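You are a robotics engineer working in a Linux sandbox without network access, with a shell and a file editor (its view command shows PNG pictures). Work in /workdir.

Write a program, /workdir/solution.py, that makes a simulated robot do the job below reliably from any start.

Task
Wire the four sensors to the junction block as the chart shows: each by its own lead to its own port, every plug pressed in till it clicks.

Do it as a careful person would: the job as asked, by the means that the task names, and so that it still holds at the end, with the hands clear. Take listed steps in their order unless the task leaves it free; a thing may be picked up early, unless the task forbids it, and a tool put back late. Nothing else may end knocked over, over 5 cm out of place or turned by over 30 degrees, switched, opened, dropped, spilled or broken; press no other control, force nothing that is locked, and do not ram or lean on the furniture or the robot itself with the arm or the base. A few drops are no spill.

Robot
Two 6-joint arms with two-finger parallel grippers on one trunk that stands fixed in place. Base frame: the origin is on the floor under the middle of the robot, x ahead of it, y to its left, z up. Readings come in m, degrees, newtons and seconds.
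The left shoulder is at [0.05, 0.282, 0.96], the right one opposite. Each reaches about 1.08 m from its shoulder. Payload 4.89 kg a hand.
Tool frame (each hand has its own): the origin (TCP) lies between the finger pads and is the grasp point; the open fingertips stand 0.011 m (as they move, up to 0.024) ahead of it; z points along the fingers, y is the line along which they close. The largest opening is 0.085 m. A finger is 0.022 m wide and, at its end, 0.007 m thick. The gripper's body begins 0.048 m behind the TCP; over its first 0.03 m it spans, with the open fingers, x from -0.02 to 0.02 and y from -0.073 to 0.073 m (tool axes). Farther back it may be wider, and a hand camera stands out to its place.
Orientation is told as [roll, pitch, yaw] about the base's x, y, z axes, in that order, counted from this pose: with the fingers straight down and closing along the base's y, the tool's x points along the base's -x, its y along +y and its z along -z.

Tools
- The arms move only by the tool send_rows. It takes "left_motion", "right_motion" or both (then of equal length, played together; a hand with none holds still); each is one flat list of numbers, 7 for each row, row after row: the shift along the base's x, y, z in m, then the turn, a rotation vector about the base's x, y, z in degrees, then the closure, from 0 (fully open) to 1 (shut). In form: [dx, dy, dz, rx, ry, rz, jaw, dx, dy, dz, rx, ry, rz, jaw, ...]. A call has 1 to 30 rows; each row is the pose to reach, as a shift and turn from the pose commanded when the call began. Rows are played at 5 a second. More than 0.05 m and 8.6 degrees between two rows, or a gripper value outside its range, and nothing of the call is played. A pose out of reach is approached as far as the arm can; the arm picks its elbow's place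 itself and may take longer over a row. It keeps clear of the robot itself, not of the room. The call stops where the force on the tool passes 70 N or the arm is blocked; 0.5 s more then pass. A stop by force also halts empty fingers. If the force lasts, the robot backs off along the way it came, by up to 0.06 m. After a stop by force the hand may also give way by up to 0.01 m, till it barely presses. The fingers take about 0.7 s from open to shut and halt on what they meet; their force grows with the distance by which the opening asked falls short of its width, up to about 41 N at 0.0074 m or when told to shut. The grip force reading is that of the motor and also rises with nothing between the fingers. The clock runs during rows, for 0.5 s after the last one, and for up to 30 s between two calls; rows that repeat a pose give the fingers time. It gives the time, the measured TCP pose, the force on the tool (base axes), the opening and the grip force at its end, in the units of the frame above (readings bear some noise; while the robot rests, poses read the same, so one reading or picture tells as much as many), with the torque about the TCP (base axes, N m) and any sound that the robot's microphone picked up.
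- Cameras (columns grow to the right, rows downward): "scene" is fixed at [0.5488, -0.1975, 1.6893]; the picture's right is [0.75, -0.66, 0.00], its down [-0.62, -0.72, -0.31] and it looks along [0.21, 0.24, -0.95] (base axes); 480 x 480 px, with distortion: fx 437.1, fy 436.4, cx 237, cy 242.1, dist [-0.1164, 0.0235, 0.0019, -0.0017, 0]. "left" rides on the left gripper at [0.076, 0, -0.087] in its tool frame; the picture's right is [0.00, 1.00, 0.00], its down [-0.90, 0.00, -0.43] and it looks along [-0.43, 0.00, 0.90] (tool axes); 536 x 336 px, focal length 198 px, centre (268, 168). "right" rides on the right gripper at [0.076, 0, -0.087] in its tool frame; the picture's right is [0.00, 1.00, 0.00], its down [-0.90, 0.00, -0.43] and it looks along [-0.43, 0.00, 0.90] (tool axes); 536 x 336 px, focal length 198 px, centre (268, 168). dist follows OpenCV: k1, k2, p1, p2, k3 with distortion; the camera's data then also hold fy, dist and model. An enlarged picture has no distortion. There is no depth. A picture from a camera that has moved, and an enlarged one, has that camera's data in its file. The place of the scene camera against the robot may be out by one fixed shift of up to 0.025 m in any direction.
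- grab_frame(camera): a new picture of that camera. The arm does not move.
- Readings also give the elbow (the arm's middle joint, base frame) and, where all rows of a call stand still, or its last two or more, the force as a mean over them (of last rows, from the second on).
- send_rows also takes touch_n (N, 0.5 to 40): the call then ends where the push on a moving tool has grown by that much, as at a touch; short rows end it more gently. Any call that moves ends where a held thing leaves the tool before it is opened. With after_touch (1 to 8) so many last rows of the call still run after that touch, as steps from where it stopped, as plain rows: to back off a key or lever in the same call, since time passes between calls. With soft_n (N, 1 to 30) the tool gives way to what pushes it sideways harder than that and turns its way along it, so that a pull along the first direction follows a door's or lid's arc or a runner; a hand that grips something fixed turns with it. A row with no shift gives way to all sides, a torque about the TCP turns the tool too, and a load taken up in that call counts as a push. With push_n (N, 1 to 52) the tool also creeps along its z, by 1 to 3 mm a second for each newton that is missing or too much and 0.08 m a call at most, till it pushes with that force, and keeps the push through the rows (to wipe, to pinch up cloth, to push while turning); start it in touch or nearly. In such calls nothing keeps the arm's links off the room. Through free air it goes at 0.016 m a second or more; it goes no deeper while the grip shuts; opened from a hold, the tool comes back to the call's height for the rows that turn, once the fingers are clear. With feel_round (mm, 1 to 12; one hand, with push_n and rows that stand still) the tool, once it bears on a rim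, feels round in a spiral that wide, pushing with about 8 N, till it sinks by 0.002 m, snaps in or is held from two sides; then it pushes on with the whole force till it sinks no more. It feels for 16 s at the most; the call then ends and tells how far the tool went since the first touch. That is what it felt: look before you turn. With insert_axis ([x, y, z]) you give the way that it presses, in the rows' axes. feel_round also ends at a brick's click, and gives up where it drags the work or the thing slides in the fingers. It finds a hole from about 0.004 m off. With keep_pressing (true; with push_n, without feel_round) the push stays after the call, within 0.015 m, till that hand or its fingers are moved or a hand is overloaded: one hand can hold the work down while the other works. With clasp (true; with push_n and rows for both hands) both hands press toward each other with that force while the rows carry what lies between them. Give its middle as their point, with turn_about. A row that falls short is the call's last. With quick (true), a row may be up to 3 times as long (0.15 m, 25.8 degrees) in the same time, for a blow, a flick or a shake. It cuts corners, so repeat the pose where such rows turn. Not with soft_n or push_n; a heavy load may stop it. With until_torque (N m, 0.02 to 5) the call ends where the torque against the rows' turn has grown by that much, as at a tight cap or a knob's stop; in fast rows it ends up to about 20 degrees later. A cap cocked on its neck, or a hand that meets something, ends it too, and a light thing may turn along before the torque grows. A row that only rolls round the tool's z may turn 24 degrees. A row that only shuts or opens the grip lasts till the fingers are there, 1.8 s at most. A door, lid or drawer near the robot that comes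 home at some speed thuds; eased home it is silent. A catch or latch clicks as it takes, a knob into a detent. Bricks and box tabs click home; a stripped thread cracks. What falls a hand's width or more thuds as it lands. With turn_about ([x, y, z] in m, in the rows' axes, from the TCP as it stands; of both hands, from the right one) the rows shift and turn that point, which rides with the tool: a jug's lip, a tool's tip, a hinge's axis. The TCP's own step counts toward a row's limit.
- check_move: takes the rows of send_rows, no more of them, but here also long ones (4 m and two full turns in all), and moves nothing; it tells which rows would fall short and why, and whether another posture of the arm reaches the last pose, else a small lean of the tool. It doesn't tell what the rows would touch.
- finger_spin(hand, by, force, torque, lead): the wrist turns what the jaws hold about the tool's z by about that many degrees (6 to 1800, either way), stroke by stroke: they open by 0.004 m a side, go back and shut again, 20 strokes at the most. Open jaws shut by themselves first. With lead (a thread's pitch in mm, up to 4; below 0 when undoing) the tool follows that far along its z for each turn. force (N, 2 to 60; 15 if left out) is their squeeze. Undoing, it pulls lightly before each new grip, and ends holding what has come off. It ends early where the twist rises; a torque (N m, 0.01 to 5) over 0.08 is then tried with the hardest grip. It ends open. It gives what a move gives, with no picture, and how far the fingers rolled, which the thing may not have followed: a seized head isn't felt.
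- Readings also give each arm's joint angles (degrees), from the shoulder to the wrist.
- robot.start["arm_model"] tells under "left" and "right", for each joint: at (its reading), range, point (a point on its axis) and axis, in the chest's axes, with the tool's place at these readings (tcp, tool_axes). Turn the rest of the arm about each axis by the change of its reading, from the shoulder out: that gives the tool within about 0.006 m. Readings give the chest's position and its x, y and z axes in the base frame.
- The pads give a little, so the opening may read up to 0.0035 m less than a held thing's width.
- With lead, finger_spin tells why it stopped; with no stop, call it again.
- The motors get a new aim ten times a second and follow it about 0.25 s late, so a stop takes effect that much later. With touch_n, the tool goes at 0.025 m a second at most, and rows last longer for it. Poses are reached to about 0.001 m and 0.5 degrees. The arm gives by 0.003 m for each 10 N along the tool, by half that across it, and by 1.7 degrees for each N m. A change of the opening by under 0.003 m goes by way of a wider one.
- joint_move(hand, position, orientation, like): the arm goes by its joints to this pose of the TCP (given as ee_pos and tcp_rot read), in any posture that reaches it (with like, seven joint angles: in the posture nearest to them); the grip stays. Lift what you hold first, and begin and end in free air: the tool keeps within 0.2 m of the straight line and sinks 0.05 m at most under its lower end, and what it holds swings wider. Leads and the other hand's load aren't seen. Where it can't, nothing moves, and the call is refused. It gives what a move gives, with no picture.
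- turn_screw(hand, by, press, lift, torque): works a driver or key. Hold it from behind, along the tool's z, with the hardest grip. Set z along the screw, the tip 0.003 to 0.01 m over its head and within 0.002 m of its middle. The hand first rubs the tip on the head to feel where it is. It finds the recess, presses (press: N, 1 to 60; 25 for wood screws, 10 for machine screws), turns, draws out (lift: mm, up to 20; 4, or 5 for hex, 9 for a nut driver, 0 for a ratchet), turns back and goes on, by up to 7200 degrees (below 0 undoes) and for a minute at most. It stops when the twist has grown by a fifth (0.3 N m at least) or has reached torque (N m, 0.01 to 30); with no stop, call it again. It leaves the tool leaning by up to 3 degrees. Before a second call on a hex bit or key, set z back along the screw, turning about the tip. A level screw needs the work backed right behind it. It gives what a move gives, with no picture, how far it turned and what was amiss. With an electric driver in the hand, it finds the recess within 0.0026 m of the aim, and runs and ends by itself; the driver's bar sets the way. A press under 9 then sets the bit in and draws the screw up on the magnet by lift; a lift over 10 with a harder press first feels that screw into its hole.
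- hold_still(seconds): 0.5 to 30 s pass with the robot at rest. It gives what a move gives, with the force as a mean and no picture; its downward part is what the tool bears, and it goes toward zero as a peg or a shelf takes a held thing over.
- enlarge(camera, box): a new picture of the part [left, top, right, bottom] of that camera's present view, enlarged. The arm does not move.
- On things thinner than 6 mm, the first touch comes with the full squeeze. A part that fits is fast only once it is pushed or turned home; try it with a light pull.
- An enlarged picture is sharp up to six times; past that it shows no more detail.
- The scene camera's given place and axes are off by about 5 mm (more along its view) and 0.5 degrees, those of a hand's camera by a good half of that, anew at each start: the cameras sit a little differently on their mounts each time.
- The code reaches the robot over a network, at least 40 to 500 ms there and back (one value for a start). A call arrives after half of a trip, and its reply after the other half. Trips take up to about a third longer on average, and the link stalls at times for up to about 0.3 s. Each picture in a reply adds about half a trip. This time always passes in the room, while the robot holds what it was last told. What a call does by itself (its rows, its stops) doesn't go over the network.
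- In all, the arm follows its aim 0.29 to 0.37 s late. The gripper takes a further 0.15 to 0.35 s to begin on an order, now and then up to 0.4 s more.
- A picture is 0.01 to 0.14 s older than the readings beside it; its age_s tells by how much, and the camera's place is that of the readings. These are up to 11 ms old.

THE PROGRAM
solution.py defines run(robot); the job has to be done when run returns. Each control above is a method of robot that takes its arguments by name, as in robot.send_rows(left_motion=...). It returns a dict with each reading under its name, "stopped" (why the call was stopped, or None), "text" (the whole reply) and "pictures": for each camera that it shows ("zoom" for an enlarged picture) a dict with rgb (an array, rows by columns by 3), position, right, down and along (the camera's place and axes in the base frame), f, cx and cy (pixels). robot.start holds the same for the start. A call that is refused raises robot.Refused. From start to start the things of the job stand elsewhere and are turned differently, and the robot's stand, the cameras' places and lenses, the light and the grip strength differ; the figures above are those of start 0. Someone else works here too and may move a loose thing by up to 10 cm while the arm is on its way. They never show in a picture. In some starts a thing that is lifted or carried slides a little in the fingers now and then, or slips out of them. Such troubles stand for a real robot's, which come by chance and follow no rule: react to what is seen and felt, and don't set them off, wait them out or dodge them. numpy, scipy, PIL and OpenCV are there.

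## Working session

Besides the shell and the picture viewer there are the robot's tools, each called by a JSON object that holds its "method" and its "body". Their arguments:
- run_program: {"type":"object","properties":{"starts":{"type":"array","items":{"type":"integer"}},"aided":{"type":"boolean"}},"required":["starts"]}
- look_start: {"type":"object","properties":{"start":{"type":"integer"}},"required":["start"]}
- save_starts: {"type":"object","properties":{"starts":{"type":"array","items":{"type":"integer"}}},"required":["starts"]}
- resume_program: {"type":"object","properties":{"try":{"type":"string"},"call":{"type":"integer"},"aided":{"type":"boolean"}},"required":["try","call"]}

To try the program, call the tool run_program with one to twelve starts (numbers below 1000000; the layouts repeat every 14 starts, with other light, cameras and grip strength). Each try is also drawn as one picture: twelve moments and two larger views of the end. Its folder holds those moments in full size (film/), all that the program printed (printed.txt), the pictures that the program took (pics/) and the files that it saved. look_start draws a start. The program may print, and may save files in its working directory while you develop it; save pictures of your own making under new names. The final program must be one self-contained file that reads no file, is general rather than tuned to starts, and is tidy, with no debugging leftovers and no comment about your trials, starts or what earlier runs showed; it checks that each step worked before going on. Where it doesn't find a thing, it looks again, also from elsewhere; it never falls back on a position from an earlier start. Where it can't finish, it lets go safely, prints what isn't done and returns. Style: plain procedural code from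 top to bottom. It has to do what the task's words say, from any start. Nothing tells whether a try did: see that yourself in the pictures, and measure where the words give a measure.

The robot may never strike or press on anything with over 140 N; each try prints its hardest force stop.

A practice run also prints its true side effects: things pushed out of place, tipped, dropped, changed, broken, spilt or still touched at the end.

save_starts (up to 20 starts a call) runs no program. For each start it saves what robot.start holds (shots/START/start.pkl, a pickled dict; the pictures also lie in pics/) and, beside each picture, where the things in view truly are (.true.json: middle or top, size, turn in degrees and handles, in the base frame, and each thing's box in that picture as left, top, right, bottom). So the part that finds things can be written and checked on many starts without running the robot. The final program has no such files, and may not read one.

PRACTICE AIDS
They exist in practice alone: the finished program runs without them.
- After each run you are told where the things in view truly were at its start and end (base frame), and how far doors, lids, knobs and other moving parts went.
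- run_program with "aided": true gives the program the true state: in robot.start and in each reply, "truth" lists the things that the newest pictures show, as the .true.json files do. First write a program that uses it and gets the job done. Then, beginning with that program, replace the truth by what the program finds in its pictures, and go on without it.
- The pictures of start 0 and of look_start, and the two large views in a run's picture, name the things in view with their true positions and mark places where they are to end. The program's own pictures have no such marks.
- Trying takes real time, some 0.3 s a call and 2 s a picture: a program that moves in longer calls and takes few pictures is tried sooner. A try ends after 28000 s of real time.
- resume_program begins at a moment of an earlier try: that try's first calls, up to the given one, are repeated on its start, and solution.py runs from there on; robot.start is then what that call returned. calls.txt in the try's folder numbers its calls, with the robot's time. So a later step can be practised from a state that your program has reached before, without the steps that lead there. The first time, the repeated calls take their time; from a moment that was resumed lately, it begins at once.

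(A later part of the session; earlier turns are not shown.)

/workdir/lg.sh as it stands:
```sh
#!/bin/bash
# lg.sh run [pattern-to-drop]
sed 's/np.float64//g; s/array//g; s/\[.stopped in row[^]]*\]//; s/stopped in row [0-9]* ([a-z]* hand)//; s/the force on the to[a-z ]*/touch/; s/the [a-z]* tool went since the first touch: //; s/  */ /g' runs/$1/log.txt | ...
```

{"method": "run_program", "body": {"starts": [31,35,37,24,25,40,27,15], "aided": true}}

```text
start 31: the program ran to its end; ended at 400 s after 189 calls; force stops 0; side effects: none; picture: runs/021_start31/film.png
truly, at the start (base frame, m): yellow lead middle [0.82, 0.09, 0.744]; yellow plug middle [0.853, 0.346, 0.747], turned 49.0 degrees; yellow plug middle [0.759, -0.16, 0.748], turned -105.0 degrees; blue lead middle [0.675, -0.022, 0.743]; blue plug middle [0.674, 0.238, 0.747], turned 55.0 degrees; blue plug middle [0.675, -0.282, 0.747], turned 36.0 degrees; orange lead middle [0.791, -0.027, 0.743]; orange plug middle [0.798, 0.228, 0.747], turned 17.0 degrees; orange plug middle [0.799, -0.279, 0.747], turned 22.0 degrees; green lead middle [0.723, 0.044, 0.743]; green plug middle [0.728, 0.304, 0.747], turned 48.0 degrees; green plug middle [0.718, -0.216, 0.747], turned 46.0 degrees
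truly, at the end (base frame, m): yellow lead middle [0.901, 0.023, 0.895]; yellow plug middle [0.885, 0.213, 0.803], turned -1.0 degrees; yellow plug middle [0.885, -0.161, 0.803], turned 167.0 degrees; blue lead middle [0.903, 0.054, 0.934]; blue plug middle [0.885, 0.161, 0.803], turned -3.0 degrees; blue plug middle [0.885, -0.057, 0.803], turned -179.0 degrees; orange lead middle [0.908, -0.05, 0.912]; orange plug middle [0.885, 0.109, 0.803], turned 2.0 degrees; orange plug middle [0.885, -0.213, 0.803], turned -178.0 degrees; green lead middle [0.904, -0.035, 0.935]; green plug middle [0.885, 0.057, 0.803], turned 0.0 degrees; green plug middle [0.885, -0.109, 0.803], turned 180.0 degrees

start 35: the program ran to its end; ended at 424 s after 204 calls; force stops 0; side effects: none; picture: runs/021_start35/film.png
truly, at the start (base frame, m): yellow lead middle [0.742, 0.121, 0.744]; yellow plug middle [0.725, 0.38, 0.747], turned -178.0 degrees; yellow plug middle [0.748, -0.137, 0.747], turned -2.0 degrees; blue lead middle [0.704, -0.05, 0.746]; blue plug middle [0.677, 0.208, 0.747], turned -2.0 degrees; blue plug middle [0.742, -0.307, 0.747], turned -174.0 degrees; orange lead middle [0.821, 0.164, 0.743]; orange plug middle [0.837, 0.423, 0.747], turned 39.0 degrees; orange plug middle [0.809, -0.096, 0.747], turned 46.0 degrees; green lead middle [0.708, 0.01, 0.743]; green plug middle [0.758, 0.262, 0.747], turned 36.0 degrees; green plug middle [0.722, -0.245, 0.747], turned 69.0 degrees
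truly, at the end (base frame, m): yellow lead middle [0.908, 0.076, 0.895]; yellow plug middle [0.885, 0.263, 0.803], turned -33.0 degrees; yellow plug middle [0.885, -0.111, 0.803], turned -147.0 degrees; blue lead middle [0.928, 0.1, 0.917]; blue plug middle [0.885, 0.211, 0.803], turned 143.0 degrees; blue plug middle [0.885, -0.007, 0.803], turned 38.0 degrees; orange lead middle [0.909, 0.0, 0.911]; orange plug middle [0.885, 0.159, 0.803], turned -2.0 degrees; orange plug middle [0.885, -0.163, 0.803], turned -178.0 degrees; green lead middle [0.93, 0.014, 0.924]; green plug middle [0.885, 0.107, 0.803], turned -2.0 degrees; green plug middle [0.885, -0.059, 0.803], turned -178.0 degrees

start 37: the program ran to its end; ended at 445 s after 205 calls; force stops 0; side effects: none; picture: runs/021_start37/film.png
truly, at the start (base frame, m): yellow lead middle [0.753, -0.242, 0.744]; yellow plug middle [0.724, 0.016, 0.747], turned 46.0 degrees; yellow plug middle [0.808, -0.496, 0.747], turned 68.0 degrees; blue lead middle [0.621, -0.207, 0.743]; blue plug middle [0.614, 0.053, 0.747], turned 57.0 degrees; blue plug middle [0.629, -0.466, 0.747], turned 38.0 degrees; orange lead middle [0.764, -0.125, 0.743]; orange plug middle [0.767, 0.135, 0.747], turned 44.0 degrees; orange plug middle [0.751, -0.385, 0.747], turned 51.0 degrees; green lead middle [0.683, -0.112, 0.743]; green plug middle [0.673, 0.148, 0.747], turned 51.0 degrees; green plug middle [0.693, -0.371, 0.747], turned 49.0 degrees
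truly, at the end (base frame, m): yellow lead middle [0.853, -0.127, 0.895]; yellow plug middle [0.835, 0.063, 0.803], turned 2.0 degrees; yellow plug middle [0.835, -0.311, 0.803], turned 176.0 degrees; blue lead middle [0.858, -0.095, 0.933]; blue plug middle [0.835, 0.011, 0.803], turned 2.0 degrees; blue plug middle [0.836, -0.207, 0.803], turned 178.0 degrees; orange lead middle [0.848, -0.2, 0.913]; orange plug middle [0.835, -0.041, 0.803], turned 0.0 degrees; orange plug middle [0.834, -0.363, 0.803], turned -180.0 degrees; green lead middle [0.859, -0.184, 0.934]; green plug middle [0.835, -0.093, 0.803], turned 2.0 degrees; green plug middle [0.835, -0.259, 0.803], turned -176.0 degrees

start 24: the program ran to its end; ended at 434 s after 203 calls; force stops 0; side effects: none; picture: runs/021_start24/film.png
truly, at the start (base frame, m): yellow lead middle [0.765, -0.025, 0.743]; yellow plug middle [0.822, 0.227, 0.747], turned 28.0 degrees; yellow plug middle [0.716, -0.279, 0.747], turned 39.0 degrees; blue lead middle [0.683, -0.267, 0.743]; blue plug middle [0.642, -0.01, 0.747], turned 64.0 degrees; blue plug middle [0.725, -0.524, 0.747], turned 45.0 degrees; orange lead middle [0.769, -0.193, 0.744]; orange plug middle [0.744, 0.064, 0.747], turned -3.0 degrees; orange plug middle [0.774, -0.453, 0.747], turned 66.0 degrees; green lead middle [0.644, -0.094, 0.743]; green plug middle [0.621, 0.165, 0.747], turned 54.0 degrees; green plug middle [0.666, -0.353, 0.747], turned 52.0 degrees
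truly, at the end (base frame, m): yellow lead middle [0.843, -0.125, 0.897]; yellow plug middle [0.835, 0.063, 0.803], turned 3.0 degrees; yellow plug middle [0.836, -0.311, 0.803], turned 177.0 degrees; blue lead middle [0.857, -0.094, 0.933]; blue plug middle [0.835, 0.011, 0.803], turned 1.0 degrees; blue plug middle [0.836, -0.207, 0.803], turned -180.0 degrees; orange lead middle [0.85, -0.198, 0.913]; orange plug middle [0.835, -0.041, 0.803], turned 10.0 degrees; orange plug middle [0.836, -0.363, 0.803], turned 179.0 degrees; green lead middle [0.86, -0.185, 0.934]; green plug middle [0.835, -0.093, 0.803], turned 2.0 degrees; green plug middle [0.835, -0.259, 0.803], turned -179.0 degrees

start 25: the program ran to its end; ended at 446 s after 203 calls; force stops 0; side effects: none; picture: runs/021_start25/film.png
truly, at the start (base frame, m): yellow lead middle [0.708, -0.107, 0.745]; yellow plug middle [0.709, 0.131, 0.747], turned -28.0 degrees; yellow plug middle [0.714, -0.345, 0.747], turned 156.0 degrees; blue lead middle [0.718, -0.022, 0.743]; blue plug middle [0.735, 0.237, 0.747], turned 53.0 degrees; blue plug middle [0.696, -0.28, 0.747], turned 36.0 degrees; orange lead middle [0.75, -0.103, 0.743]; orange plug middle [0.747, 0.157, 0.747], turned 43.0 degrees; orange plug middle [0.753, -0.363, 0.747], turned 54.0 degrees; green lead middle [0.656, -0.068, 0.743]; green plug middle [0.665, 0.192, 0.747], turned 47.0 degrees; green plug middle [0.647, -0.327, 0.747], turned 45.0 degrees
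truly, at the end (base frame, m): yellow lead middle [0.845, -0.077, 0.895]; yellow plug middle [0.835, 0.113, 0.803], turned 15.0 degrees; yellow plug middle [0.835, -0.261, 0.803], turned 160.0 degrees; blue lead middle [0.845, -0.048, 0.843]; blue plug middle [0.835, 0.061, 0.803], turned 2.0 degrees; blue plug middle [0.835, -0.157, 0.803], turned -179.0 degrees; orange lead middle [0.842, -0.149, 0.914]; orange plug middle [0.835, 0.009, 0.803], turned 0.0 degrees; orange plug middle [0.835, -0.313, 0.803], turned 179.0 degrees; green lead middle [0.861, -0.135, 0.934]; green plug middle [0.835, -0.043, 0.803], turned 2.0 degrees; green plug middle [0.835, -0.209, 0.803], turned -180.0 degrees

start 40: the program ran to its end; ended at 459 s after 206 calls; force stops 0; side effects: none; picture: runs/021_start40/film.png
truly, at the start (base frame, m): yellow lead middle [0.774, -0.051, 0.743]; yellow plug middle [0.773, 0.209, 0.747], turned 55.0 degrees; yellow plug middle [0.776, -0.311, 0.747], turned 51.0 degrees; blue lead middle [0.681, -0.057, 0.743]; blue plug middle [0.69, 0.203, 0.747], turned 53.0 degrees; blue plug middle [0.671, -0.317, 0.747], turned 34.0 degrees; orange lead middle [0.804, 0.049, 0.743]; orange plug middle [0.801, 0.309, 0.747], turned 44.0 degrees; orange plug middle [0.807, -0.211, 0.747], turned 50.0 degrees; green lead middle [0.723, -0.031, 0.743]; green plug middle [0.728, 0.229, 0.747], turned 48.0 degrees; green plug middle [0.718, -0.291, 0.747], turned 45.0 degrees
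truly, at the end (base frame, m): yellow lead middle [0.904, -0.027, 0.894]; yellow plug middle [0.885, 0.163, 0.803], turned -2.0 degrees; yellow plug middle [0.885, -0.211, 0.803], turned -177.0 degrees; blue lead middle [0.906, 0.004, 0.933]; blue plug middle [0.886, 0.111, 0.803], turned 4.0 degrees; blue plug middle [0.885, -0.108, 0.803], turned 177.0 degrees; orange lead middle [0.897, -0.099, 0.914]; orange plug middle [0.885, 0.059, 0.803], turned -1.0 degrees; orange plug middle [0.885, -0.263, 0.803], turned 180.0 degrees; green lead middle [0.908, -0.084, 0.935]; green plug middle [0.885, 0.007, 0.803], turned -1.0 degrees; green plug middle [0.886, -0.159, 0.803], turned -178.0 degrees

start 27: the program ran to its end; ended at 424 s after 212 calls; force stops 0; side effects: none; picture: runs/021_start27/film.png
truly, at the start (base frame, m): yellow lead middle [0.799, 0.033, 0.745]; yellow plug middle [0.76, 0.284, 0.747], turned 25.0 degrees; yellow plug middle [0.773, -0.225, 0.747], turned 175.0 degrees; blue lead middle [0.683, 0.108, 0.743]; blue plug middle [0.678, 0.368, 0.747], turned 56.0 degrees; blue plug middle [0.688, -0.152, 0.747], turned 37.0 degrees; orange lead middle [0.819, 0.06, 0.743]; orange plug middle [0.815, 0.32, 0.747], turned 43.0 degrees; orange plug middle [0.832, -0.199, 0.747], turned 54.0 degrees; green lead middle [0.79, -0.049, 0.743]; green plug middle [0.741, 0.206, 0.747], turned 54.0 degrees; green plug middle [0.835, -0.304, 0.747], turned 57.0 degrees
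truly, at the end (base frame, m): yellow lead middle [0.935, 0.071, 0.859]; yellow plug middle [0.885, 0.263, 0.803], turned 35.0 degrees; yellow plug middle [0.885, -0.111, 0.803], turned 143.0 degrees; blue lead middle [0.932, 0.105, 0.923]; blue plug middle [0.885, 0.211, 0.803], turned -2.0 degrees; blue plug middle [0.885, -0.007, 0.803], turned -178.0 degrees; orange lead middle [0.914, 0.01, 0.903]; orange plug middle [0.884, 0.158, 0.803], turned 46.0 degrees; orange plug middle [0.885, -0.163, 0.803], turned 177.0 degrees; green lead middle [0.934, -0.001, 0.853]; green plug middle [0.885, 0.107, 0.803], turned -2.0 degrees; green plug middle [0.885, -0.06, 0.803], turned 179.0 degrees

start 15: the program ran to its end; ended at 472 s after 215 calls; force stops 0; side effects: none; picture: runs/021_start15/film.png
truly, at the start (base frame, m): yellow lead middle [0.66, 0.126, 0.743]; yellow plug middle [0.666, 0.386, 0.747], turned 53.0 degrees; yellow plug middle [0.654, -0.133, 0.747], turned 49.0 degrees; blue lead middle [0.633, -0.065, 0.743]; blue plug middle [0.626, 0.195, 0.747], turned 57.0 degrees; blue plug middle [0.641, -0.325, 0.747], turned 38.0 degrees; orange lead middle [0.737, 0.13, 0.743]; orange plug middle [0.726, 0.39, 0.747], turned 46.0 degrees; orange plug middle [0.748, -0.13, 0.747], turned 52.0 degrees; green lead middle [0.677, 0.019, 0.743]; green plug middle [0.676, 0.279, 0.747], turned 49.0 degrees; green plug middle [0.679, -0.241, 0.747], turned 47.0 degrees
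truly, at the end (base frame, m): yellow lead middle [0.845, 0.023, 0.898]; yellow plug middle [0.835, 0.213, 0.803], turned 0.0 degrees; yellow plug middle [0.836, -0.161, 0.803], turned -179.0 degrees; blue lead middle [0.855, 0.056, 0.934]; blue plug middle [0.835, 0.161, 0.803], turned 0.0 degrees; blue plug middle [0.836, -0.057, 0.803], turned 179.0 degrees; orange lead middle [0.861, -0.045, 0.91]; orange plug middle [0.835, 0.109, 0.803], turned -13.0 degrees; orange plug middle [0.835, -0.213, 0.803], turned -177.0 degrees; green lead middle [0.843, -0.034, 0.937]; green plug middle [0.835, 0.057, 0.803], turned -1.0 degrees; green plug middle [0.835, -0.109, 0.803], turned -178.0 degrees
```

```bash
cd /workdir && python3 sm.py 021; grep -h "^chart" runs/021_*/log.txt | tr '\n' ' '
```

```text
021_start15:
  orange: L-held R-held SLID[1.0, -0.2, 0.3] t9 feel press? setdown L-held press press
  blue: R-held L-held press SLID[-0.3, -0.5, 1.9] t4 feel press
  yellow: L-held R-held SLID[2.7, -0.5, -0.3] t1 press press
  green: L-held R-held press feel press
  stand yL -0.3/0.94 oL -0.7/1.00 gL -0.4/0.94 bL -0.7/1.00 yR -0.2/1.00 oR -0.0/1.00 gR 0.6/0.81 bR 0.5/0.91
021_start24:
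  green: L-held R-held press feel press
  blue: L-held R-held press press
  orange: R-held (move) L-held setdown L-held press press
  yellow: L-held R-held feel press SLID[2.0, 0.4, 0.1] t1 press
  stand yL -0.3/1.00 oL -0.4/1.00 gL -0.6/1.00 bL -0.4/0.97 yR -0.4/1.00 oR -0.2/1.00 gR -0.1/0.78 bR -0.1/0.97
021_start25:
  green: L-held R-held press press
  yellow: R-held (move) L-held setdown L-held press press
  blue: L-held R-held press press
  orange: L-held R-held feel press press
  stand yL 0.5/0.91 oL 0.3/1.00 gL 0.2/0.97 bL 0.3/0.88 yR -0.7/1.00 oR -0.8/0.97 gR -0.3/1.00 bR -0.6/0.94
021_start27:
  yellow: L-held R-held press feel press
  green: L-held R-held press SLID[-0.8, 0.3, 1.2] t6 feel press
  blue: L-held R-held press press
  orange: (move) L-held (move) R-cramped drawn R-held setdown L-held press press
  stand yL -0.0/0.91 oL -0.2/1.00 gL -0.1/1.00 bL -0.0/0.97 yR -0.2/1.00 oR 0.0/1.00 gR 0.6/0.97 bR 0.2/0.94
021_start31:
  yellow: L-held R-held press feel press
  orange: L-held R-held press press
  green: L-held R-held press press
  blue: L-held R-held press press
  stand yL 0.5/0.91 oL 0.8/1.00 gL 0.4/0.88 bL 0.6/0.97 yR -0.6/1.00 oR 0.5/0.97 gR -0.5/1.00 bR -0.8/1.00
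021_start35:
  blue: L-held R-held press SLID[2.2, -0.3, -0.5] t0 feel press
  yellow: L-held R-held press feel press
  green: L-held R-held press press
  orange: L-held (move) R-held setdown R-held press SLID[2.3, -0.1, -1.1] t1 press
  stand yL -0.3/0.91 oL 0.2/1.00 gL -0.2/0.97 bL -0.1/1.00 yR -0.4/1.00 oR -0.0/1.00 gR 0.2/0.94 bR -0.7/1.00
021_start37:
  yellow: L-held R-held press feel press
  green: L-held R-held press feel press
  blue: L-held R-held press SLID[1.6, -0.4, -0.3] t5 press
  orange: R-held (move) L-held setdown L-held SLID[1.6, 0.7, -0.1] t4 feel press SLID[2.4, 0.1, -2.6] t1 feel press?
  stand yL 0.6/1.00 oL -0.0/1.00 gL -0.3/1.00 bL -0.1/0.97 yR -0.5/1.00 oR -0.5/1.00 gR -0.4/1.00 bR 0.5/0.97
021_start40:
  yellow: L-held R-held press feel press
  green: L-held R-held press SLID[1.2, 0.1, 0.7] t7 feel press
  blue: L-held R-held feel press? feel press
  orange: L-held (move) R-held setdown R-held press feel press
  stand yL -0.2/0.91 oL 0.0/0.94 gL -0.2/1.00 bL 0.1/0.97 yR -0.5/1.00 oR -0.4/1.00 gR 0.6/0.97 bR -0.4/1.00
chart [0.9747 0.978  0.9272 0.8972] chart [0.9695 0.9591 0.9689 0.9739] chart [0.9842 0.9891 0.9847 0.9067] chart [0.987  0.9849 0.9839 0.9823] chart [0.9876 0.9795 0.9499 0.9556] chart [0.9885 0.989  0.996  0.9871] chart [0.9759 0.9787 0.988  0.8307] chart [0.9892 0.9821 0.9854 0.9902] chart [0.9593 0.9745 0.9842 0.8827] chart [0.983  0.9757 0.9834 0.9885] chart [0.994  0.9792 0.9897 0.9635] chart [0.9861 0.9806 0.9855 0.992 ] chart [0.9859 0.9754 0.9781 0.9085] chart [0.9815 0.9841 0.9856 0.9865] chart [0.9821 0.9511 0.987  0.919 ] chart [0.9917 0.9874 0.9924 0.9903] 
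```

View /workdir/runs/021_start27/film.png

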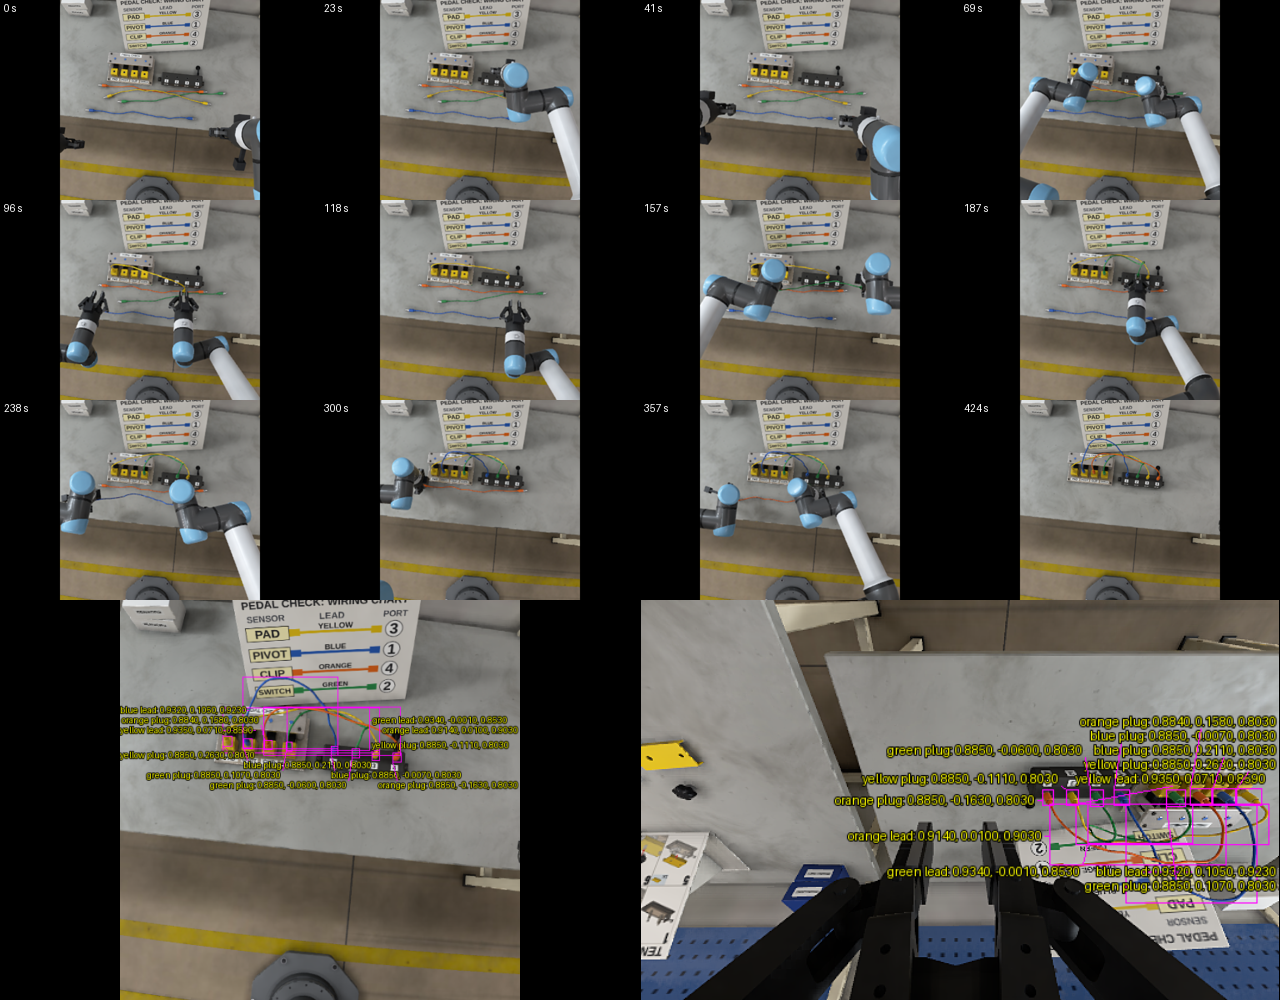

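{"method": "run_program", "body": {"starts": [42,44,46,47,48,50,61,64,69,75,78,83], "aided": true}}

```text
start 42: the program ran to its end; ended at 490 s after 217 calls; force stops 0; side effects: none; picture: runs/022_start42/film.png
truly, at the start (base frame, m): yellow lead middle [0.736, -0.017, 0.744]; yellow plug middle [0.722, 0.242, 0.747], turned 54.0 degrees; yellow plug middle [0.726, -0.276, 0.747], turned 50.0 degrees; blue lead middle [0.625, -0.013, 0.743]; blue plug middle [0.629, 0.247, 0.747], turned 55.0 degrees; blue plug middle [0.622, -0.273, 0.747], turned 35.0 degrees; orange lead middle [0.708, 0.07, 0.745]; orange plug middle [0.745, 0.326, 0.747], turned -1.0 degrees; orange plug middle [0.633, -0.178, 0.748], turned -180.0 degrees; green lead middle [0.681, 0.011, 0.744]; green plug middle [0.693, 0.269, 0.747], turned 172.0 degrees; green plug middle [0.705, -0.247, 0.747], turned 8.0 degrees
truly, at the end (base frame, m): yellow lead middle [0.84, 0.023, 0.897]; yellow plug middle [0.835, 0.213, 0.803], turned -6.0 degrees; yellow plug middle [0.834, -0.161, 0.803], turned 177.0 degrees; blue lead middle [0.889, 0.053, 0.917]; blue plug middle [0.835, 0.161, 0.803], turned -2.0 degrees; blue plug middle [0.835, -0.057, 0.803], turned 179.0 degrees; orange lead middle [0.839, -0.054, 0.917]; orange plug middle [0.835, 0.109, 0.803], turned -172.0 degrees; orange plug middle [0.835, -0.213, 0.803], turned -5.0 degrees; green lead middle [0.895, -0.022, 0.916]; green plug middle [0.835, 0.057, 0.803], turned -4.0 degrees; green plug middle [0.835, -0.109, 0.803], turned -179.0 degrees

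start 44: the program ran to its end; ended at 381 s after 199 calls; force stops 0; side effects: none; picture: runs/022_start44/film.png
truly, at the start (base frame, m): yellow lead middle [0.777, -0.045, 0.743]; yellow plug middle [0.775, 0.215, 0.747], turned 55.0 degrees; yellow plug middle [0.778, -0.305, 0.747], turned 51.0 degrees; blue lead middle [0.671, -0.096, 0.743]; blue plug middle [0.66, 0.163, 0.747], turned 57.0 degrees; blue plug middle [0.681, -0.356, 0.747], turned 38.0 degrees; orange lead middle [0.811, 0.046, 0.743]; orange plug middle [0.812, 0.306, 0.747], turned 43.0 degrees; orange plug middle [0.81, -0.214, 0.747], turned 50.0 degrees; green lead middle [0.741, 0.015, 0.743]; green plug middle [0.74, 0.275, 0.747], turned 49.0 degrees; green plug middle [0.743, -0.245, 0.747], turned 47.0 degrees
truly, at the end (base frame, m): yellow lead middle [0.901, -0.027, 0.896]; yellow plug middle [0.885, 0.163, 0.803], turned 2.0 degrees; yellow plug middle [0.885, -0.211, 0.803], turned 179.0 degrees; blue lead middle [0.904, 0.004, 0.934]; blue plug middle [0.885, 0.111, 0.803], turned 1.0 degrees; blue plug middle [0.885, -0.107, 0.803], turned 178.0 degrees; orange lead middle [0.897, -0.1, 0.914]; orange plug middle [0.885, 0.058, 0.803], turned 3.0 degrees; orange plug middle [0.885, -0.263, 0.803], turned 178.0 degrees; green lead middle [0.906, -0.085, 0.935]; green plug middle [0.885, 0.007, 0.803], turned 1.0 degrees; green plug middle [0.885, -0.159, 0.803], turned 178.0 degrees

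start 46: the program ran to its end; ended at 442 s after 219 calls; force stops 0; side effects: none; picture: runs/022_start46/film.png
truly, at the start (base frame, m): yellow lead middle [0.729, -0.087, 0.744]; yellow plug middle [0.73, 0.173, 0.747], turned 52.0 degrees; yellow plug middle [0.715, -0.346, 0.747], turned 62.0 degrees; blue lead middle [0.683, 0.071, 0.743]; blue plug middle [0.743, 0.324, 0.747], turned 46.0 degrees; blue plug middle [0.624, -0.182, 0.747], turned 25.0 degrees; orange lead middle [0.762, -0.045, 0.744]; orange plug middle [0.759, 0.214, 0.747], turned 2.0 degrees; orange plug middle [0.741, -0.302, 0.747], turned 167.0 degrees; green lead middle [0.731, -0.149, 0.743]; green plug middle [0.68, 0.1, 0.748], turned -87.0 degrees; green plug middle [0.784, -0.399, 0.747], turned 95.0 degrees
truly, at the end (base frame, m): yellow lead middle [0.861, -0.027, 0.891]; yellow plug middle [0.835, 0.163, 0.803], turned 0.0 degrees; yellow plug middle [0.835, -0.211, 0.803], turned 178.0 degrees; blue lead middle [0.847, 0.006, 0.844]; blue plug middle [0.835, 0.111, 0.803], turned 3.0 degrees; blue plug middle [0.834, -0.107, 0.803], turned 178.0 degrees; orange lead middle [0.876, -0.099, 0.9]; orange plug middle [0.835, 0.059, 0.803], turned 15.0 degrees; orange plug middle [0.835, -0.263, 0.803], turned 166.0 degrees; green lead middle [0.887, -0.096, 0.908]; green plug middle [0.835, 0.007, 0.803], turned 9.0 degrees; green plug middle [0.835, -0.159, 0.803], turned 174.0 degrees

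start 47: the program ran to its end; ended at 615 s after 260 calls; force stops 0; side effects: none; picture: runs/022_start47/film.png
truly, at the start (base frame, m): yellow lead middle [0.758, 0.04, 0.745]; yellow plug middle [0.794, 0.287, 0.747], turned 60.0 degrees; yellow plug middle [0.611, -0.138, 0.729], turned -153.0 degrees; blue lead middle [0.755, -0.133, 0.743]; blue plug middle [0.752, 0.127, 0.747], turned 45.0 degrees; blue plug middle [0.775, -0.393, 0.747], turned 42.0 degrees; orange lead middle [0.766, 0.051, 0.744]; orange plug middle [0.734, 0.308, 0.747], turned 54.0 degrees; orange plug middle [0.806, -0.205, 0.747], turned 56.0 degrees; green lead middle [0.713, -0.06, 0.743]; green plug middle [0.741, 0.199, 0.747], turned 42.0 degrees; green plug middle [0.686, -0.318, 0.747], turned 40.0 degrees
truly, at the end (base frame, m): yellow lead middle [0.916, -0.026, 0.892]; yellow plug middle [0.886, 0.163, 0.803], turned 0.0 degrees; yellow plug middle [0.885, -0.211, 0.803], turned 176.0 degrees; blue lead middle [0.929, 0.004, 0.926]; blue plug middle [0.886, 0.111, 0.804], turned 2.0 degrees; blue plug middle [0.886, -0.108, 0.803], turned 179.0 degrees; orange lead middle [0.924, -0.114, 0.896]; orange plug middle [0.885, 0.058, 0.803], turned -2.0 degrees; orange plug middle [0.885, -0.264, 0.803], turned 94.0 degrees; green lead middle [0.937, -0.071, 0.922]; green plug middle [0.885, 0.007, 0.803], turned -1.0 degrees; green plug middle [0.885, -0.159, 0.803], turned 177.0 degrees

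start 48: the program ran to its end; ended at 528 s after 235 calls; force stops 0; side effects: none; picture: runs/022_start48/film.png
truly, at the start (base frame, m): yellow lead middle [0.715, 0.039, 0.743]; yellow plug middle [0.715, 0.299, 0.748], turned -177.0 degrees; yellow plug middle [0.718, -0.22, 0.747], turned 27.0 degrees; blue lead middle [0.612, 0.07, 0.743]; blue plug middle [0.61, 0.33, 0.747], turned 55.0 degrees; blue plug middle [0.614, -0.189, 0.747], turned 37.0 degrees; orange lead middle [0.722, 0.132, 0.743]; orange plug middle [0.689, 0.39, 0.747], turned 48.0 degrees; orange plug middle [0.751, -0.127, 0.747], turned 62.0 degrees; green lead middle [0.679, 0.056, 0.743]; green plug middle [0.682, 0.316, 0.747], turned 49.0 degrees; green plug middle [0.677, -0.204, 0.747], turned 47.0 degrees
truly, at the end (base frame, m): yellow lead middle [0.846, 0.074, 0.897]; yellow plug middle [0.835, 0.263, 0.803], turned -2.0 degrees; yellow plug middle [0.835, -0.111, 0.803], turned 180.0 degrees; blue lead middle [0.905, 0.082, 0.892]; blue plug middle [0.835, 0.211, 0.803], turned -2.0 degrees; blue plug middle [0.835, -0.007, 0.803], turned -180.0 degrees; orange lead middle [0.846, 0.001, 0.914]; orange plug middle [0.836, 0.159, 0.803], turned -2.0 degrees; orange plug middle [0.835, -0.163, 0.803], turned -177.0 degrees; green lead middle [0.913, 0.05, 0.884]; green plug middle [0.836, 0.107, 0.803], turned 16.0 degrees; green plug middle [0.835, -0.059, 0.803], turned -178.0 degrees

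start 50: the program ran to its end; ended at 497 s after 221 calls; force stops 0; side effects: none; picture: runs/022_start50/film.png
truly, at the start (base frame, m): yellow lead middle [0.756, 0.001, 0.743]; yellow plug middle [0.732, 0.26, 0.747], turned 58.0 degrees; yellow plug middle [0.787, -0.258, 0.747], turned 83.0 degrees; blue lead middle [0.679, -0.106, 0.743]; blue plug middle [0.675, 0.154, 0.747], turned 56.0 degrees; blue plug middle [0.684, -0.366, 0.747], turned 37.0 degrees; orange lead middle [0.806, -0.137, 0.743]; orange plug middle [0.785, 0.118, 0.748], turned -126.0 degrees; orange plug middle [0.797, -0.397, 0.747], turned 46.0 degrees; green lead middle [0.802, -0.029, 0.745]; green plug middle [0.831, 0.228, 0.747], turned 38.0 degrees; green plug middle [0.743, -0.276, 0.748], turned -114.0 degrees
truly, at the end (base frame, m): yellow lead middle [0.889, -0.076, 0.898]; yellow plug middle [0.886, 0.113, 0.803], turned 2.0 degrees; yellow plug middle [0.885, -0.261, 0.803], turned -178.0 degrees; blue lead middle [0.953, -0.042, 0.899]; blue plug middle [0.885, 0.061, 0.803], turned -1.0 degrees; blue plug middle [0.885, -0.157, 0.803], turned -179.0 degrees; orange lead middle [0.895, -0.15, 0.914]; orange plug middle [0.885, 0.009, 0.803], turned 1.0 degrees; orange plug middle [0.885, -0.313, 0.803], turned 177.0 degrees; green lead middle [0.965, -0.133, 0.887]; green plug middle [0.885, -0.043, 0.803], turned 0.0 degrees; green plug middle [0.885, -0.209, 0.803], turned 179.0 degrees

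start 61: the program ran to its end; ended at 413 s after 205 calls; force stops 0; side effects: none; picture: runs/022_start61/film.png
truly, at the start (base frame, m): yellow lead middle [0.758, 0.04, 0.745]; yellow plug middle [0.794, 0.287, 0.747], turned 60.0 degrees; yellow plug middle [0.611, -0.138, 0.729], turned -153.0 degrees; blue lead middle [0.755, -0.133, 0.743]; blue plug middle [0.752, 0.127, 0.747], turned 45.0 degrees; blue plug middle [0.775, -0.393, 0.747], turned 42.0 degrees; orange lead middle [0.766, 0.051, 0.744]; orange plug middle [0.734, 0.308, 0.747], turned 54.0 degrees; orange plug middle [0.806, -0.205, 0.747], turned 56.0 degrees; green lead middle [0.713, -0.06, 0.743]; green plug middle [0.741, 0.199, 0.747], turned 42.0 degrees; green plug middle [0.686, -0.318, 0.747], turned 40.0 degrees
truly, at the end (base frame, m): yellow lead middle [0.915, -0.029, 0.892]; yellow plug middle [0.886, 0.163, 0.803], turned 8.0 degrees; yellow plug middle [0.885, -0.212, 0.803], turned 176.0 degrees; blue lead middle [0.917, -0.04, 0.891]; blue plug middle [0.885, 0.111, 0.803], turned -2.0 degrees; blue plug middle [0.885, -0.107, 0.803], turned 178.0 degrees; orange lead middle [0.934, -0.096, 0.893]; orange plug middle [0.885, 0.059, 0.803], turned 0.0 degrees; orange plug middle [0.885, -0.263, 0.803], turned -175.0 degrees; green lead middle [0.95, -0.085, 0.905]; green plug middle [0.885, 0.007, 0.803], turned 2.0 degrees; green plug middle [0.885, -0.159, 0.803], turned 178.0 degrees

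start 64: the program ran to its end; ended at 432 s after 209 calls; force stops 0; side effects: none; picture: runs/022_start64/film.png
truly, at the start (base frame, m): yellow lead middle [0.756, 0.001, 0.743]; yellow plug middle [0.732, 0.26, 0.747], turned 58.0 degrees; yellow plug middle [0.787, -0.258, 0.747], turned 83.0 degrees; blue lead middle [0.679, -0.107, 0.743]; blue plug middle [0.675, 0.153, 0.747], turned 56.0 degrees; blue plug middle [0.684, -0.366, 0.747], turned 37.0 degrees; orange lead middle [0.806, -0.137, 0.743]; orange plug middle [0.785, 0.117, 0.748], turned -126.0 degrees; orange plug middle [0.797, -0.397, 0.747], turned 45.0 degrees; green lead middle [0.802, -0.029, 0.745]; green plug middle [0.831, 0.227, 0.747], turned 38.0 degrees; green plug middle [0.743, -0.276, 0.748], turned -114.0 degrees
truly, at the end (base frame, m): yellow lead middle [0.893, -0.078, 0.897]; yellow plug middle [0.886, 0.112, 0.803], turned 1.0 degrees; yellow plug middle [0.885, -0.261, 0.803], turned 178.0 degrees; blue lead middle [0.953, -0.042, 0.903]; blue plug middle [0.885, 0.061, 0.803], turned -1.0 degrees; blue plug middle [0.886, -0.157, 0.803], turned 180.0 degrees; orange lead middle [0.902, -0.15, 0.913]; orange plug middle [0.885, 0.009, 0.803], turned -2.0 degrees; orange plug middle [0.886, -0.313, 0.803], turned 178.0 degrees; green lead middle [0.962, -0.132, 0.892]; green plug middle [0.885, -0.044, 0.803], turned 19.0 degrees; green plug middle [0.886, -0.21, 0.803], turned -178.0 degrees

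start 69: the program ran to its end; ended at 567 s after 241 calls; force stops 0; side effects: none; picture: runs/022_start69/film.png
truly, at the start (base frame, m): yellow lead middle [0.799, 0.033, 0.745]; yellow plug middle [0.76, 0.284, 0.747], turned 25.0 degrees; yellow plug middle [0.773, -0.225, 0.747], turned 175.0 degrees; blue lead middle [0.683, 0.108, 0.743]; blue plug middle [0.678, 0.368, 0.747], turned 56.0 degrees; blue plug middle [0.688, -0.152, 0.747], turned 37.0 degrees; orange lead middle [0.819, 0.06, 0.743]; orange plug middle [0.815, 0.32, 0.747], turned 43.0 degrees; orange plug middle [0.832, -0.199, 0.747], turned 54.0 degrees; green lead middle [0.79, -0.049, 0.743]; green plug middle [0.741, 0.206, 0.747], turned 54.0 degrees; green plug middle [0.835, -0.304, 0.747], turned 57.0 degrees
truly, at the end (base frame, m): yellow lead middle [0.913, 0.075, 0.888]; yellow plug middle [0.885, 0.263, 0.803], turned 38.0 degrees; yellow plug middle [0.885, -0.111, 0.803], turned 145.0 degrees; blue lead middle [0.938, 0.105, 0.919]; blue plug middle [0.886, 0.211, 0.803], turned 1.0 degrees; blue plug middle [0.886, -0.008, 0.803], turned -178.0 degrees; orange lead middle [0.919, 0.015, 0.9]; orange plug middle [0.886, 0.159, 0.803], turned 61.0 degrees; orange plug middle [0.885, -0.163, 0.803], turned -179.0 degrees; green lead middle [0.966, 0.023, 0.886]; green plug middle [0.886, 0.107, 0.803], turned 2.0 degrees; green plug middle [0.886, -0.059, 0.803], turned 180.0 degrees

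start 75: the program ran to its end; ended at 412 s after 203 calls; force stops 0; side effects: none; picture: runs/022_start75/film.png
truly, at the start (base frame, m): yellow lead middle [0.758, 0.04, 0.745]; yellow plug middle [0.794, 0.287, 0.747], turned 60.0 degrees; yellow plug middle [0.611, -0.138, 0.729], turned -153.0 degrees; blue lead middle [0.755, -0.133, 0.743]; blue plug middle [0.752, 0.127, 0.747], turned 45.0 degrees; blue plug middle [0.775, -0.393, 0.747], turned 42.0 degrees; orange lead middle [0.766, 0.051, 0.744]; orange plug middle [0.734, 0.308, 0.747], turned 54.0 degrees; orange plug middle [0.806, -0.205, 0.747], turned 56.0 degrees; green lead middle [0.713, -0.06, 0.743]; green plug middle [0.741, 0.199, 0.747], turned 42.0 degrees; green plug middle [0.686, -0.318, 0.747], turned 40.0 degrees
truly, at the end (base frame, m): yellow lead middle [0.913, -0.028, 0.894]; yellow plug middle [0.885, 0.163, 0.803], turned 4.0 degrees; yellow plug middle [0.885, -0.211, 0.803], turned 179.0 degrees; blue lead middle [0.911, -0.043, 0.894]; blue plug middle [0.886, 0.11, 0.803], turned -3.0 degrees; blue plug middle [0.885, -0.107, 0.803], turned 177.0 degrees; orange lead middle [0.93, -0.098, 0.898]; orange plug middle [0.885, 0.059, 0.803], turned -6.0 degrees; orange plug middle [0.886, -0.263, 0.803], turned -172.0 degrees; green lead middle [0.946, -0.08, 0.914]; green plug middle [0.885, 0.007, 0.803], turned 4.0 degrees; green plug middle [0.885, -0.159, 0.803], turned -179.0 degrees

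start 78: the program ran to its end; ended at 489 s after 240 calls; force stops 0; side effects: none; picture: runs/022_start78/film.png
truly, at the start (base frame, m): yellow lead middle [0.756, 0.001, 0.743]; yellow plug middle [0.732, 0.26, 0.747], turned 58.0 degrees; yellow plug middle [0.787, -0.258, 0.747], turned 83.0 degrees; blue lead middle [0.679, -0.107, 0.743]; blue plug middle [0.675, 0.153, 0.747], turned 56.0 degrees; blue plug middle [0.684, -0.366, 0.747], turned 37.0 degrees; orange lead middle [0.806, -0.137, 0.743]; orange plug middle [0.785, 0.117, 0.748], turned -126.0 degrees; orange plug middle [0.797, -0.397, 0.747], turned 45.0 degrees; green lead middle [0.802, -0.029, 0.745]; green plug middle [0.831, 0.227, 0.747], turned 38.0 degrees; green plug middle [0.743, -0.276, 0.748], turned -114.0 degrees
truly, at the end (base frame, m): yellow lead middle [0.889, -0.077, 0.897]; yellow plug middle [0.885, 0.113, 0.803], turned -3.0 degrees; yellow plug middle [0.885, -0.261, 0.803], turned 179.0 degrees; blue lead middle [0.924, -0.046, 0.928]; blue plug middle [0.886, 0.061, 0.803], turned 0.0 degrees; blue plug middle [0.886, -0.157, 0.804], turned 179.0 degrees; orange lead middle [0.905, -0.15, 0.912]; orange plug middle [0.885, 0.008, 0.803], turned 4.0 degrees; orange plug middle [0.885, -0.313, 0.803], turned 176.0 degrees; green lead middle [0.905, -0.155, 0.864]; green plug middle [0.885, -0.043, 0.803], turned -63.0 degrees; green plug middle [0.885, -0.209, 0.803], turned 75.0 degrees

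start 83: the program ran to its end; ended at 454 s after 210 calls; force stops 0; side effects: none; picture: runs/022_start83/film.png
truly, at the start (base frame, m): yellow lead middle [0.799, 0.033, 0.745]; yellow plug middle [0.76, 0.284, 0.747], turned 25.0 degrees; yellow plug middle [0.773, -0.225, 0.747], turned 175.0 degrees; blue lead middle [0.683, 0.108, 0.743]; blue plug middle [0.678, 0.368, 0.747], turned 56.0 degrees; blue plug middle [0.688, -0.152, 0.747], turned 37.0 degrees; orange lead middle [0.819, 0.06, 0.743]; orange plug middle [0.815, 0.32, 0.747], turned 43.0 degrees; orange plug middle [0.832, -0.199, 0.747], turned 54.0 degrees; green lead middle [0.79, -0.049, 0.743]; green plug middle [0.741, 0.206, 0.747], turned 54.0 degrees; green plug middle [0.835, -0.304, 0.747], turned 57.0 degrees
truly, at the end (base frame, m): yellow lead middle [0.919, 0.075, 0.883]; yellow plug middle [0.885, 0.263, 0.803], turned 34.0 degrees; yellow plug middle [0.885, -0.111, 0.803], turned 147.0 degrees; blue lead middle [0.939, 0.104, 0.918]; blue plug middle [0.886, 0.211, 0.803], turned 0.0 degrees; blue plug middle [0.885, -0.007, 0.803], turned 179.0 degrees; orange lead middle [0.922, 0.006, 0.902]; orange plug middle [0.885, 0.159, 0.803], turned 13.0 degrees; orange plug middle [0.885, -0.163, 0.803], turned -178.0 degrees; green lead middle [0.949, 0.021, 0.91]; green plug middle [0.885, 0.107, 0.803], turned 2.0 degrees; green plug middle [0.885, -0.059, 0.803], turned -179.0 degrees
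```

```bash
cd /workdir && python3 sm.py 022 | sed 's/^  stand.*//' | grep -v '^$'; grep -h stands runs/022_start{47,78}/log.txt | grep "blue"; cat jumps.py
```

```text
022_start42:
  blue: L-held R-held press feel press
  green: L-held R-held feel press? setdown L-held press press
  yellow: L-held R-held feel press feel press?
  orange: L-held R-held press feel press
022_start44:
  yellow: L-held R-held press press
  green: L-held R-held press press
  blue: L-held R-held press press
  orange: L-held (move) R-held setdown R-held press press
022_start46:
  orange: L-held R-held setdown R-held press press
  yellow: R-held L-held feel press? press
  green: R-held (move) L-held setdown L-held SLID[1.0, 0.4, 2.9] t2 feel press press
  blue: L-held R-held press feel press
022_start47:
  secure yellow: setdown
  orange: L-held R-held SLID[-0.2, 0.7, 2.0] t4 feel press SLID[-0.1, 0.3, 1.2] t7 feel press? setdown R-held press
  yellow: L-held R-held feel press press
  green: L-held R-held SLID[-0.9, 0.0, 2.8] t11 feel setdown L-held SLID[-1.0, -0.4, 2.9] t1 feel press press
  blue: L-held R-held SLID[-0.3, 0.0, 4.2] t9 feel press SLID[-0.9, 0.5, 0.2] t6 feel press
022_start48:
  blue: L-held R-held press press
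  yellow: R-held (move) L-held setdown L-held press press
  orange: L-held R-held press press
  green: L-held R-held SLID[-0.4, 0.1, 0.1] t7 feel press? setdown L-missed L-held press SLID[2.5, -0.2, -0.9] t3 press
022_start50:
  blue: L-held R-held press press
  green: R-held drawn L-cramped drawn L-held press press
  orange: R-held (move) L-held setdown L-held press press
  yellow: L-held R-held press feel press
022_start61:
  secure yellow: setdown
  orange: L-held R-held feel press press
  green: L-held R-held press feel press
  yellow: L-held R-held feel press? feel press
  blue: L-held R-held press press
022_start64:
  blue: L-held R-held press SLID[0.1, 0.3, 0.9] t6 press
  green: R-held STOP[ ['right hand out of reach, approached as far as the arm can: row 6 (row 6: joint ] drawn L-cramped drawn L-held SLID[2.4, 0.0, 3.2] t2 feel press SLID[0.9, 0.6, 0.3] t4 press
  orange: L-held R-held press press
  yellow: L-held R-held SLID[1.4, 0.4, 0.1] t5 feel press press
022_start69:
  yellow: L-held R-held press feel press
  green: L-held R-held press SLID[1.8, 0.0, 0.7] t5 feel press
  blue: L-held R-held SLID[0.7, -0.3, 0.7] t4 press SLID[3.5, -0.3, 0.4] t4 feel press
  orange: L-held (move) R-cramped drawn R-held setdown L-held feel press? setdown L-held press feel press
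022_start75:
  secure yellow: setdown
  orange: L-held R-held press press
  green: L-held R-held press press
  yellow: L-held R-held press press
  blue: L-held R-held press feel press
022_start78:
  blue: L-held R-held SLID[2.8, -0.2, 0.5] t3 press SLID[2.6, 0.2, 0.5] t8 feel press
  green: R-held STOP[ ['right hand out of reach, approached as far as the arm can: row 5 (row 5: joint ] drawn (move) L-held setdown L-held SLID[0.3, 0.1, 0.6] t5 press SLID[1.1, 0.6, -0.9] t5 feel press? setdown R-held press
  orange: L-held R-held press press
  yellow: L-held R-held press SLID[1.1, 0.4, -0.3] t5 feel press
022_start83:
  yellow: L-held R-held press press
  green: L-held R-held press press
  blue: L-held R-held SLID[-0.6, -0.1, -0.1] t6 press press
  orange: L-held R-cramped drawn R-held setdown L-held press press
  stands blue left [ 0.     -0.0005  0.0013] 1.0
  stands blue right [ 0.     -0.0012  0.0009] 0.9688
  stands blue left [ 0.     -0.0002  0.0004] 1.0
  stands blue right [ 0.     -0.0003 -0.    ] 1.0
import sys,glob,numpy as np,re
for d in sorted(glob.glob('/workdir/runs/%s_start*'%sys.argv[1]),key=lambda d:int(d.split('start')[1])):
    rows=[l.split() for l in open(d+'/truth.txt')]
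    import pickle
    sn=pickle.load(open(d+'/snaps.pkl','rb')); first={}
    for t,(c,_) in sorted(sn.items()): first.setdefault(c[0],t)
    last={}; out=[]
    for r in rows:
        t,c,p=float(r[0]),r[1],np.array(r[2:5],float)
        L=last.setdefault(c,[])
        if t>first.get(c,1e9)+14: continue
        k=min(range(len(L)),key=lambda k:np.linalg.norm(L[k][1]-p),default=None)
        if k is None or (len(L)<2 and np.linalg.norm(L[k][1]-p)>0.3): L.append((t,p)); continue
        if np.linalg.norm(L[k][1]-p)>0.015: out.append('%s t%.0f-%.0f %s'%(c,L[k][0],t,np.round((p-L[k][1])*100).astype(int).tolist()))
        L[k]=(t,p)
    print(d.split('/')[-1],{k:round(v) for k,v in first.items()},'; '.join(out))
```

```bash
cd /workdir && for s in 50 64 78; do ./lg.sh 022_start$s '^ (told|travel: :|both|see|hold|stands|touch|press|feel|down)' | sed -n '/===== green/,/===== orange/p' | grep -v -E "^(yellow|orange|blue|green|edge)" | head -16; echo; done; grep -h "out of reach" runs/022_start64/log.txt; python3 jumps.py 022; cat pt.py
```

```text
===== green
 near [ 0.7419 -0.2808 0.7451] [-0.3637 -0.9306 -0.0412] 1.0 miss[ 1. 0.8 -2.6]
 plan True 0.03 0.0104 [68.6537 27.6368 0. ]
 right held
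 lay [0.7001 0.1206 0.7454]
 drawn t180 p[0.7004, -0.3808, 0.796] r[-0.4, 29.8, 89.5] F[-0.1, -0.3, -0.2] gap0.0147 
 near [0.7114 0.1169 0.7448] [ 0.3233 0.9462 -0.0096] 1.0 miss[ 2.5 0.2 -3.2]
 plan True 0.02 -0.0057 [-108.8659 29.4515 0. ]
 left cramped
 lay [0.7751 0.1056 0.7454]
 drawn t211 p[0.7778, -0.3982, 0.7954] r[0.1, 29.9, 89.9] F[1.5, 0.1, -0.5] gap0.0147 
 near [0.7719 0.1042 0.7455] [-0.1837 0.9829 -0.012 ] 1.0 miss[ 1.1 0.3 -2.4]
 plan True 0.03 0.0147 [-79.4131 29.3117 0. ]
 left held
===== orange

===== green
 near [ 0.7419 -0.2821 0.7469] [-0.3746 -0.9256 -0.0541] 1.0 miss[ 1.2 -0.6 -0.8]
 plan True 0.03 0.0083 [67.9635 26.8994 0. ]
 right held
 lay [0.7705 0.1493 0.7456]
 travel: ['right hand out of reach, approached as far as the arm can: row 6 (row 6: joint 3']
 drawn t162 p[0.7681, -0.3527, 0.7962] r[-0.2, 29.8, 89.8] F[-0.3, -0.6, 0.7] gap0.0149 
 near [0.7796 0.1507 0.7437] [-0.2129 0.9765 -0.0331] 1.0 miss[ 1.9 -1.1 -3.1]
 plan True 0.02 -0.01 [-77.6996 28.1014 0. ]
 left cramped
 lay [0.7555 0.0693 0.7456]
 drawn t191 p[0.7564, -0.4319, 0.7942] r[-0.1, 29.8, 90.0] F[0.4, 0.4, -1.2] gap0.0149 
 near [0.7333 0.0546 0.743 ] [-0.4614 0.8863 -0.041 ] 1.0 miss[ 2.1 -0.7 -4.8]
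 plan True 0.03 0.0083 [-62.5002 27.6514 -0. ]
 left held
===== orange

===== green
 near [ 0.7419 -0.2817 0.7462] [-0.3823 -0.9233 -0.0367] 1.0 miss[ 1.2 -0.2 -1.6]
 plan True 0.03 0.0131 [67.5081 27.8952 -0. ]
 right held
 lay [0.7704 0.1546 0.7455]
 travel: ['right hand out of reach, approached as far as the arm can: row 5 (row 5: joint 3']
 drawn t162 p[0.7692, -0.3461, 0.796] r[0.1, 29.7, 89.9] F[0.4, 0.0, -0.8] gap0.0148 
 near [ 0.802 -0.09 0.7488] [ 0.2085 -0.9775 0.0317] 1.0 miss[-0.2 -0.1 0.6]
 plan False 0.03 0.012 [102.0421 1.8164 0. ]
 left held
 spot [0.6904 0.0746 0.7455] 0.042 0.4477 0.0
 set down t193 p[0.6902, 0.077, 0.7697] r[-0.2, -0.3, -79.8] F[-0.8, -0.7, 0.0] gap0.0146 
 near [0.6704 0.0589 0.7482] [-0.7367 0.3555 -0.5752] 1.0 miss[ 2.8 -0.2 -3.3]
 plan True 0.03 0.0245 [-25.7608 -5.115 0. ]
 left held
 spot [ 0.7004 -0.3454 0.7455] 0.0 0.3564 0.0

  travel:  ['right hand out of reach, approached as far as the arm can: row 6 (row 6: joint 3']
022_start42 {'b': 47, 'g': 133, 'y': 292, 'o': 381} o t144-154 [4, -1, 0]; o t144-154 [4, -1, 0]
022_start44 {'y': 41, 'g': 118, 'b': 193, 'o': 267} 
022_start46 {'o': 41, 'y': 148, 'g': 235, 'b': 344} 
022_start47 {'o': 78, 'y': 244, 'g': 331, 'b': 499} y t55-78 [1, 3, 0]; y t55-78 [7, -3, 2]
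022_start48 {'b': 47, 'y': 138, 'o': 254, 'g': 340} 
022_start50 {'b': 48, 'g': 138, 'o': 282, 'y': 394} o t148-183 [-5, -3, 0]; o t148-183 [1, -2, 0]; o t187-214 [-2, -1, 0]
022_start61 {'o': 72, 'g': 151, 'y': 231, 'b': 325} y t50-72 [12, -8, 2]
022_start64 {'b': 43, 'g': 124, 'o': 259, 'y': 338} o t133-165 [-1, -2, 0]; o t133-165 [0, -2, 0]
022_start69 {'y': 50, 'g': 139, 'b': 230, 'o': 322} 
022_start75 {'o': 76, 'g': 159, 'y': 238, 'b': 316} y t54-76 [11, -8, 2]
022_start78 {'b': 41, 'g': 125, 'o': 326, 'y': 399} o t134-165 [0, -3, 0]; o t134-165 [0, -3, 0]
022_start83 {'y': 47, 'g': 130, 'b': 214, 'o': 297} 
# pt.py run t0 t1 [cols scale] -> v/a.png montage of the pictures taken between those times
import sys,glob,cv2,numpy as np
run,t0,t1=sys.argv[1],float(sys.argv[2]),float(sys.argv[3])
cols=int(sys.argv[4]) if len(sys.argv)>4 else 4; sc=float(sys.argv[5]) if len(sys.argv)>5 else 0.55
ts=[float(l.split()[1]) for l in open('runs/%s/calls.txt'%run) if l.split()[3] in('enlarge','grab_frame')]
fs=sorted(f for f in glob.glob('runs/%s/pics/*.png'%run) if '/000_' not in f)
ts=ts[len(ts)-len(fs):]
sel=[(t,f) for t,f in zip(ts,fs) if t0<=t<=t1]
ims=[]
for t,f in sel:
    i=cv2.resize(cv2.imread(f),None,fx=sc,fy=sc,interpolation=cv2.INTER_AREA if sc<1 else cv2.INTER_CUBIC)
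    cv2.putText(i,'%s t%.0f'%(f.split('/')[-1][:3],t),(3,12),0,0.45,(0,0,255),1); ims.append(i)
H=max(i.shape[0] for i in ims); W=max(i.shape[1] for i in ims)
M=np.zeros(((len(ims)+cols-1)//cols*H,cols*W,3),np.uint8)
for k,i in enumerate(ims): M[k//cols*H:k//cols*H+i.shape[0],k%cols*W:k%cols*W+i.shape[1]]=i
cv2.imwrite('v/a.png',M); print(len(ts),len(fs),len(ims))
```

```bash
cd /workdir && python3 pt.py 022_start78 120 200 3 0.75 && cp v/a.png v/b.png && python3 pt.py 022_start50 135 215 4 0.6
```

```text
54 54 8
51 51 7
```

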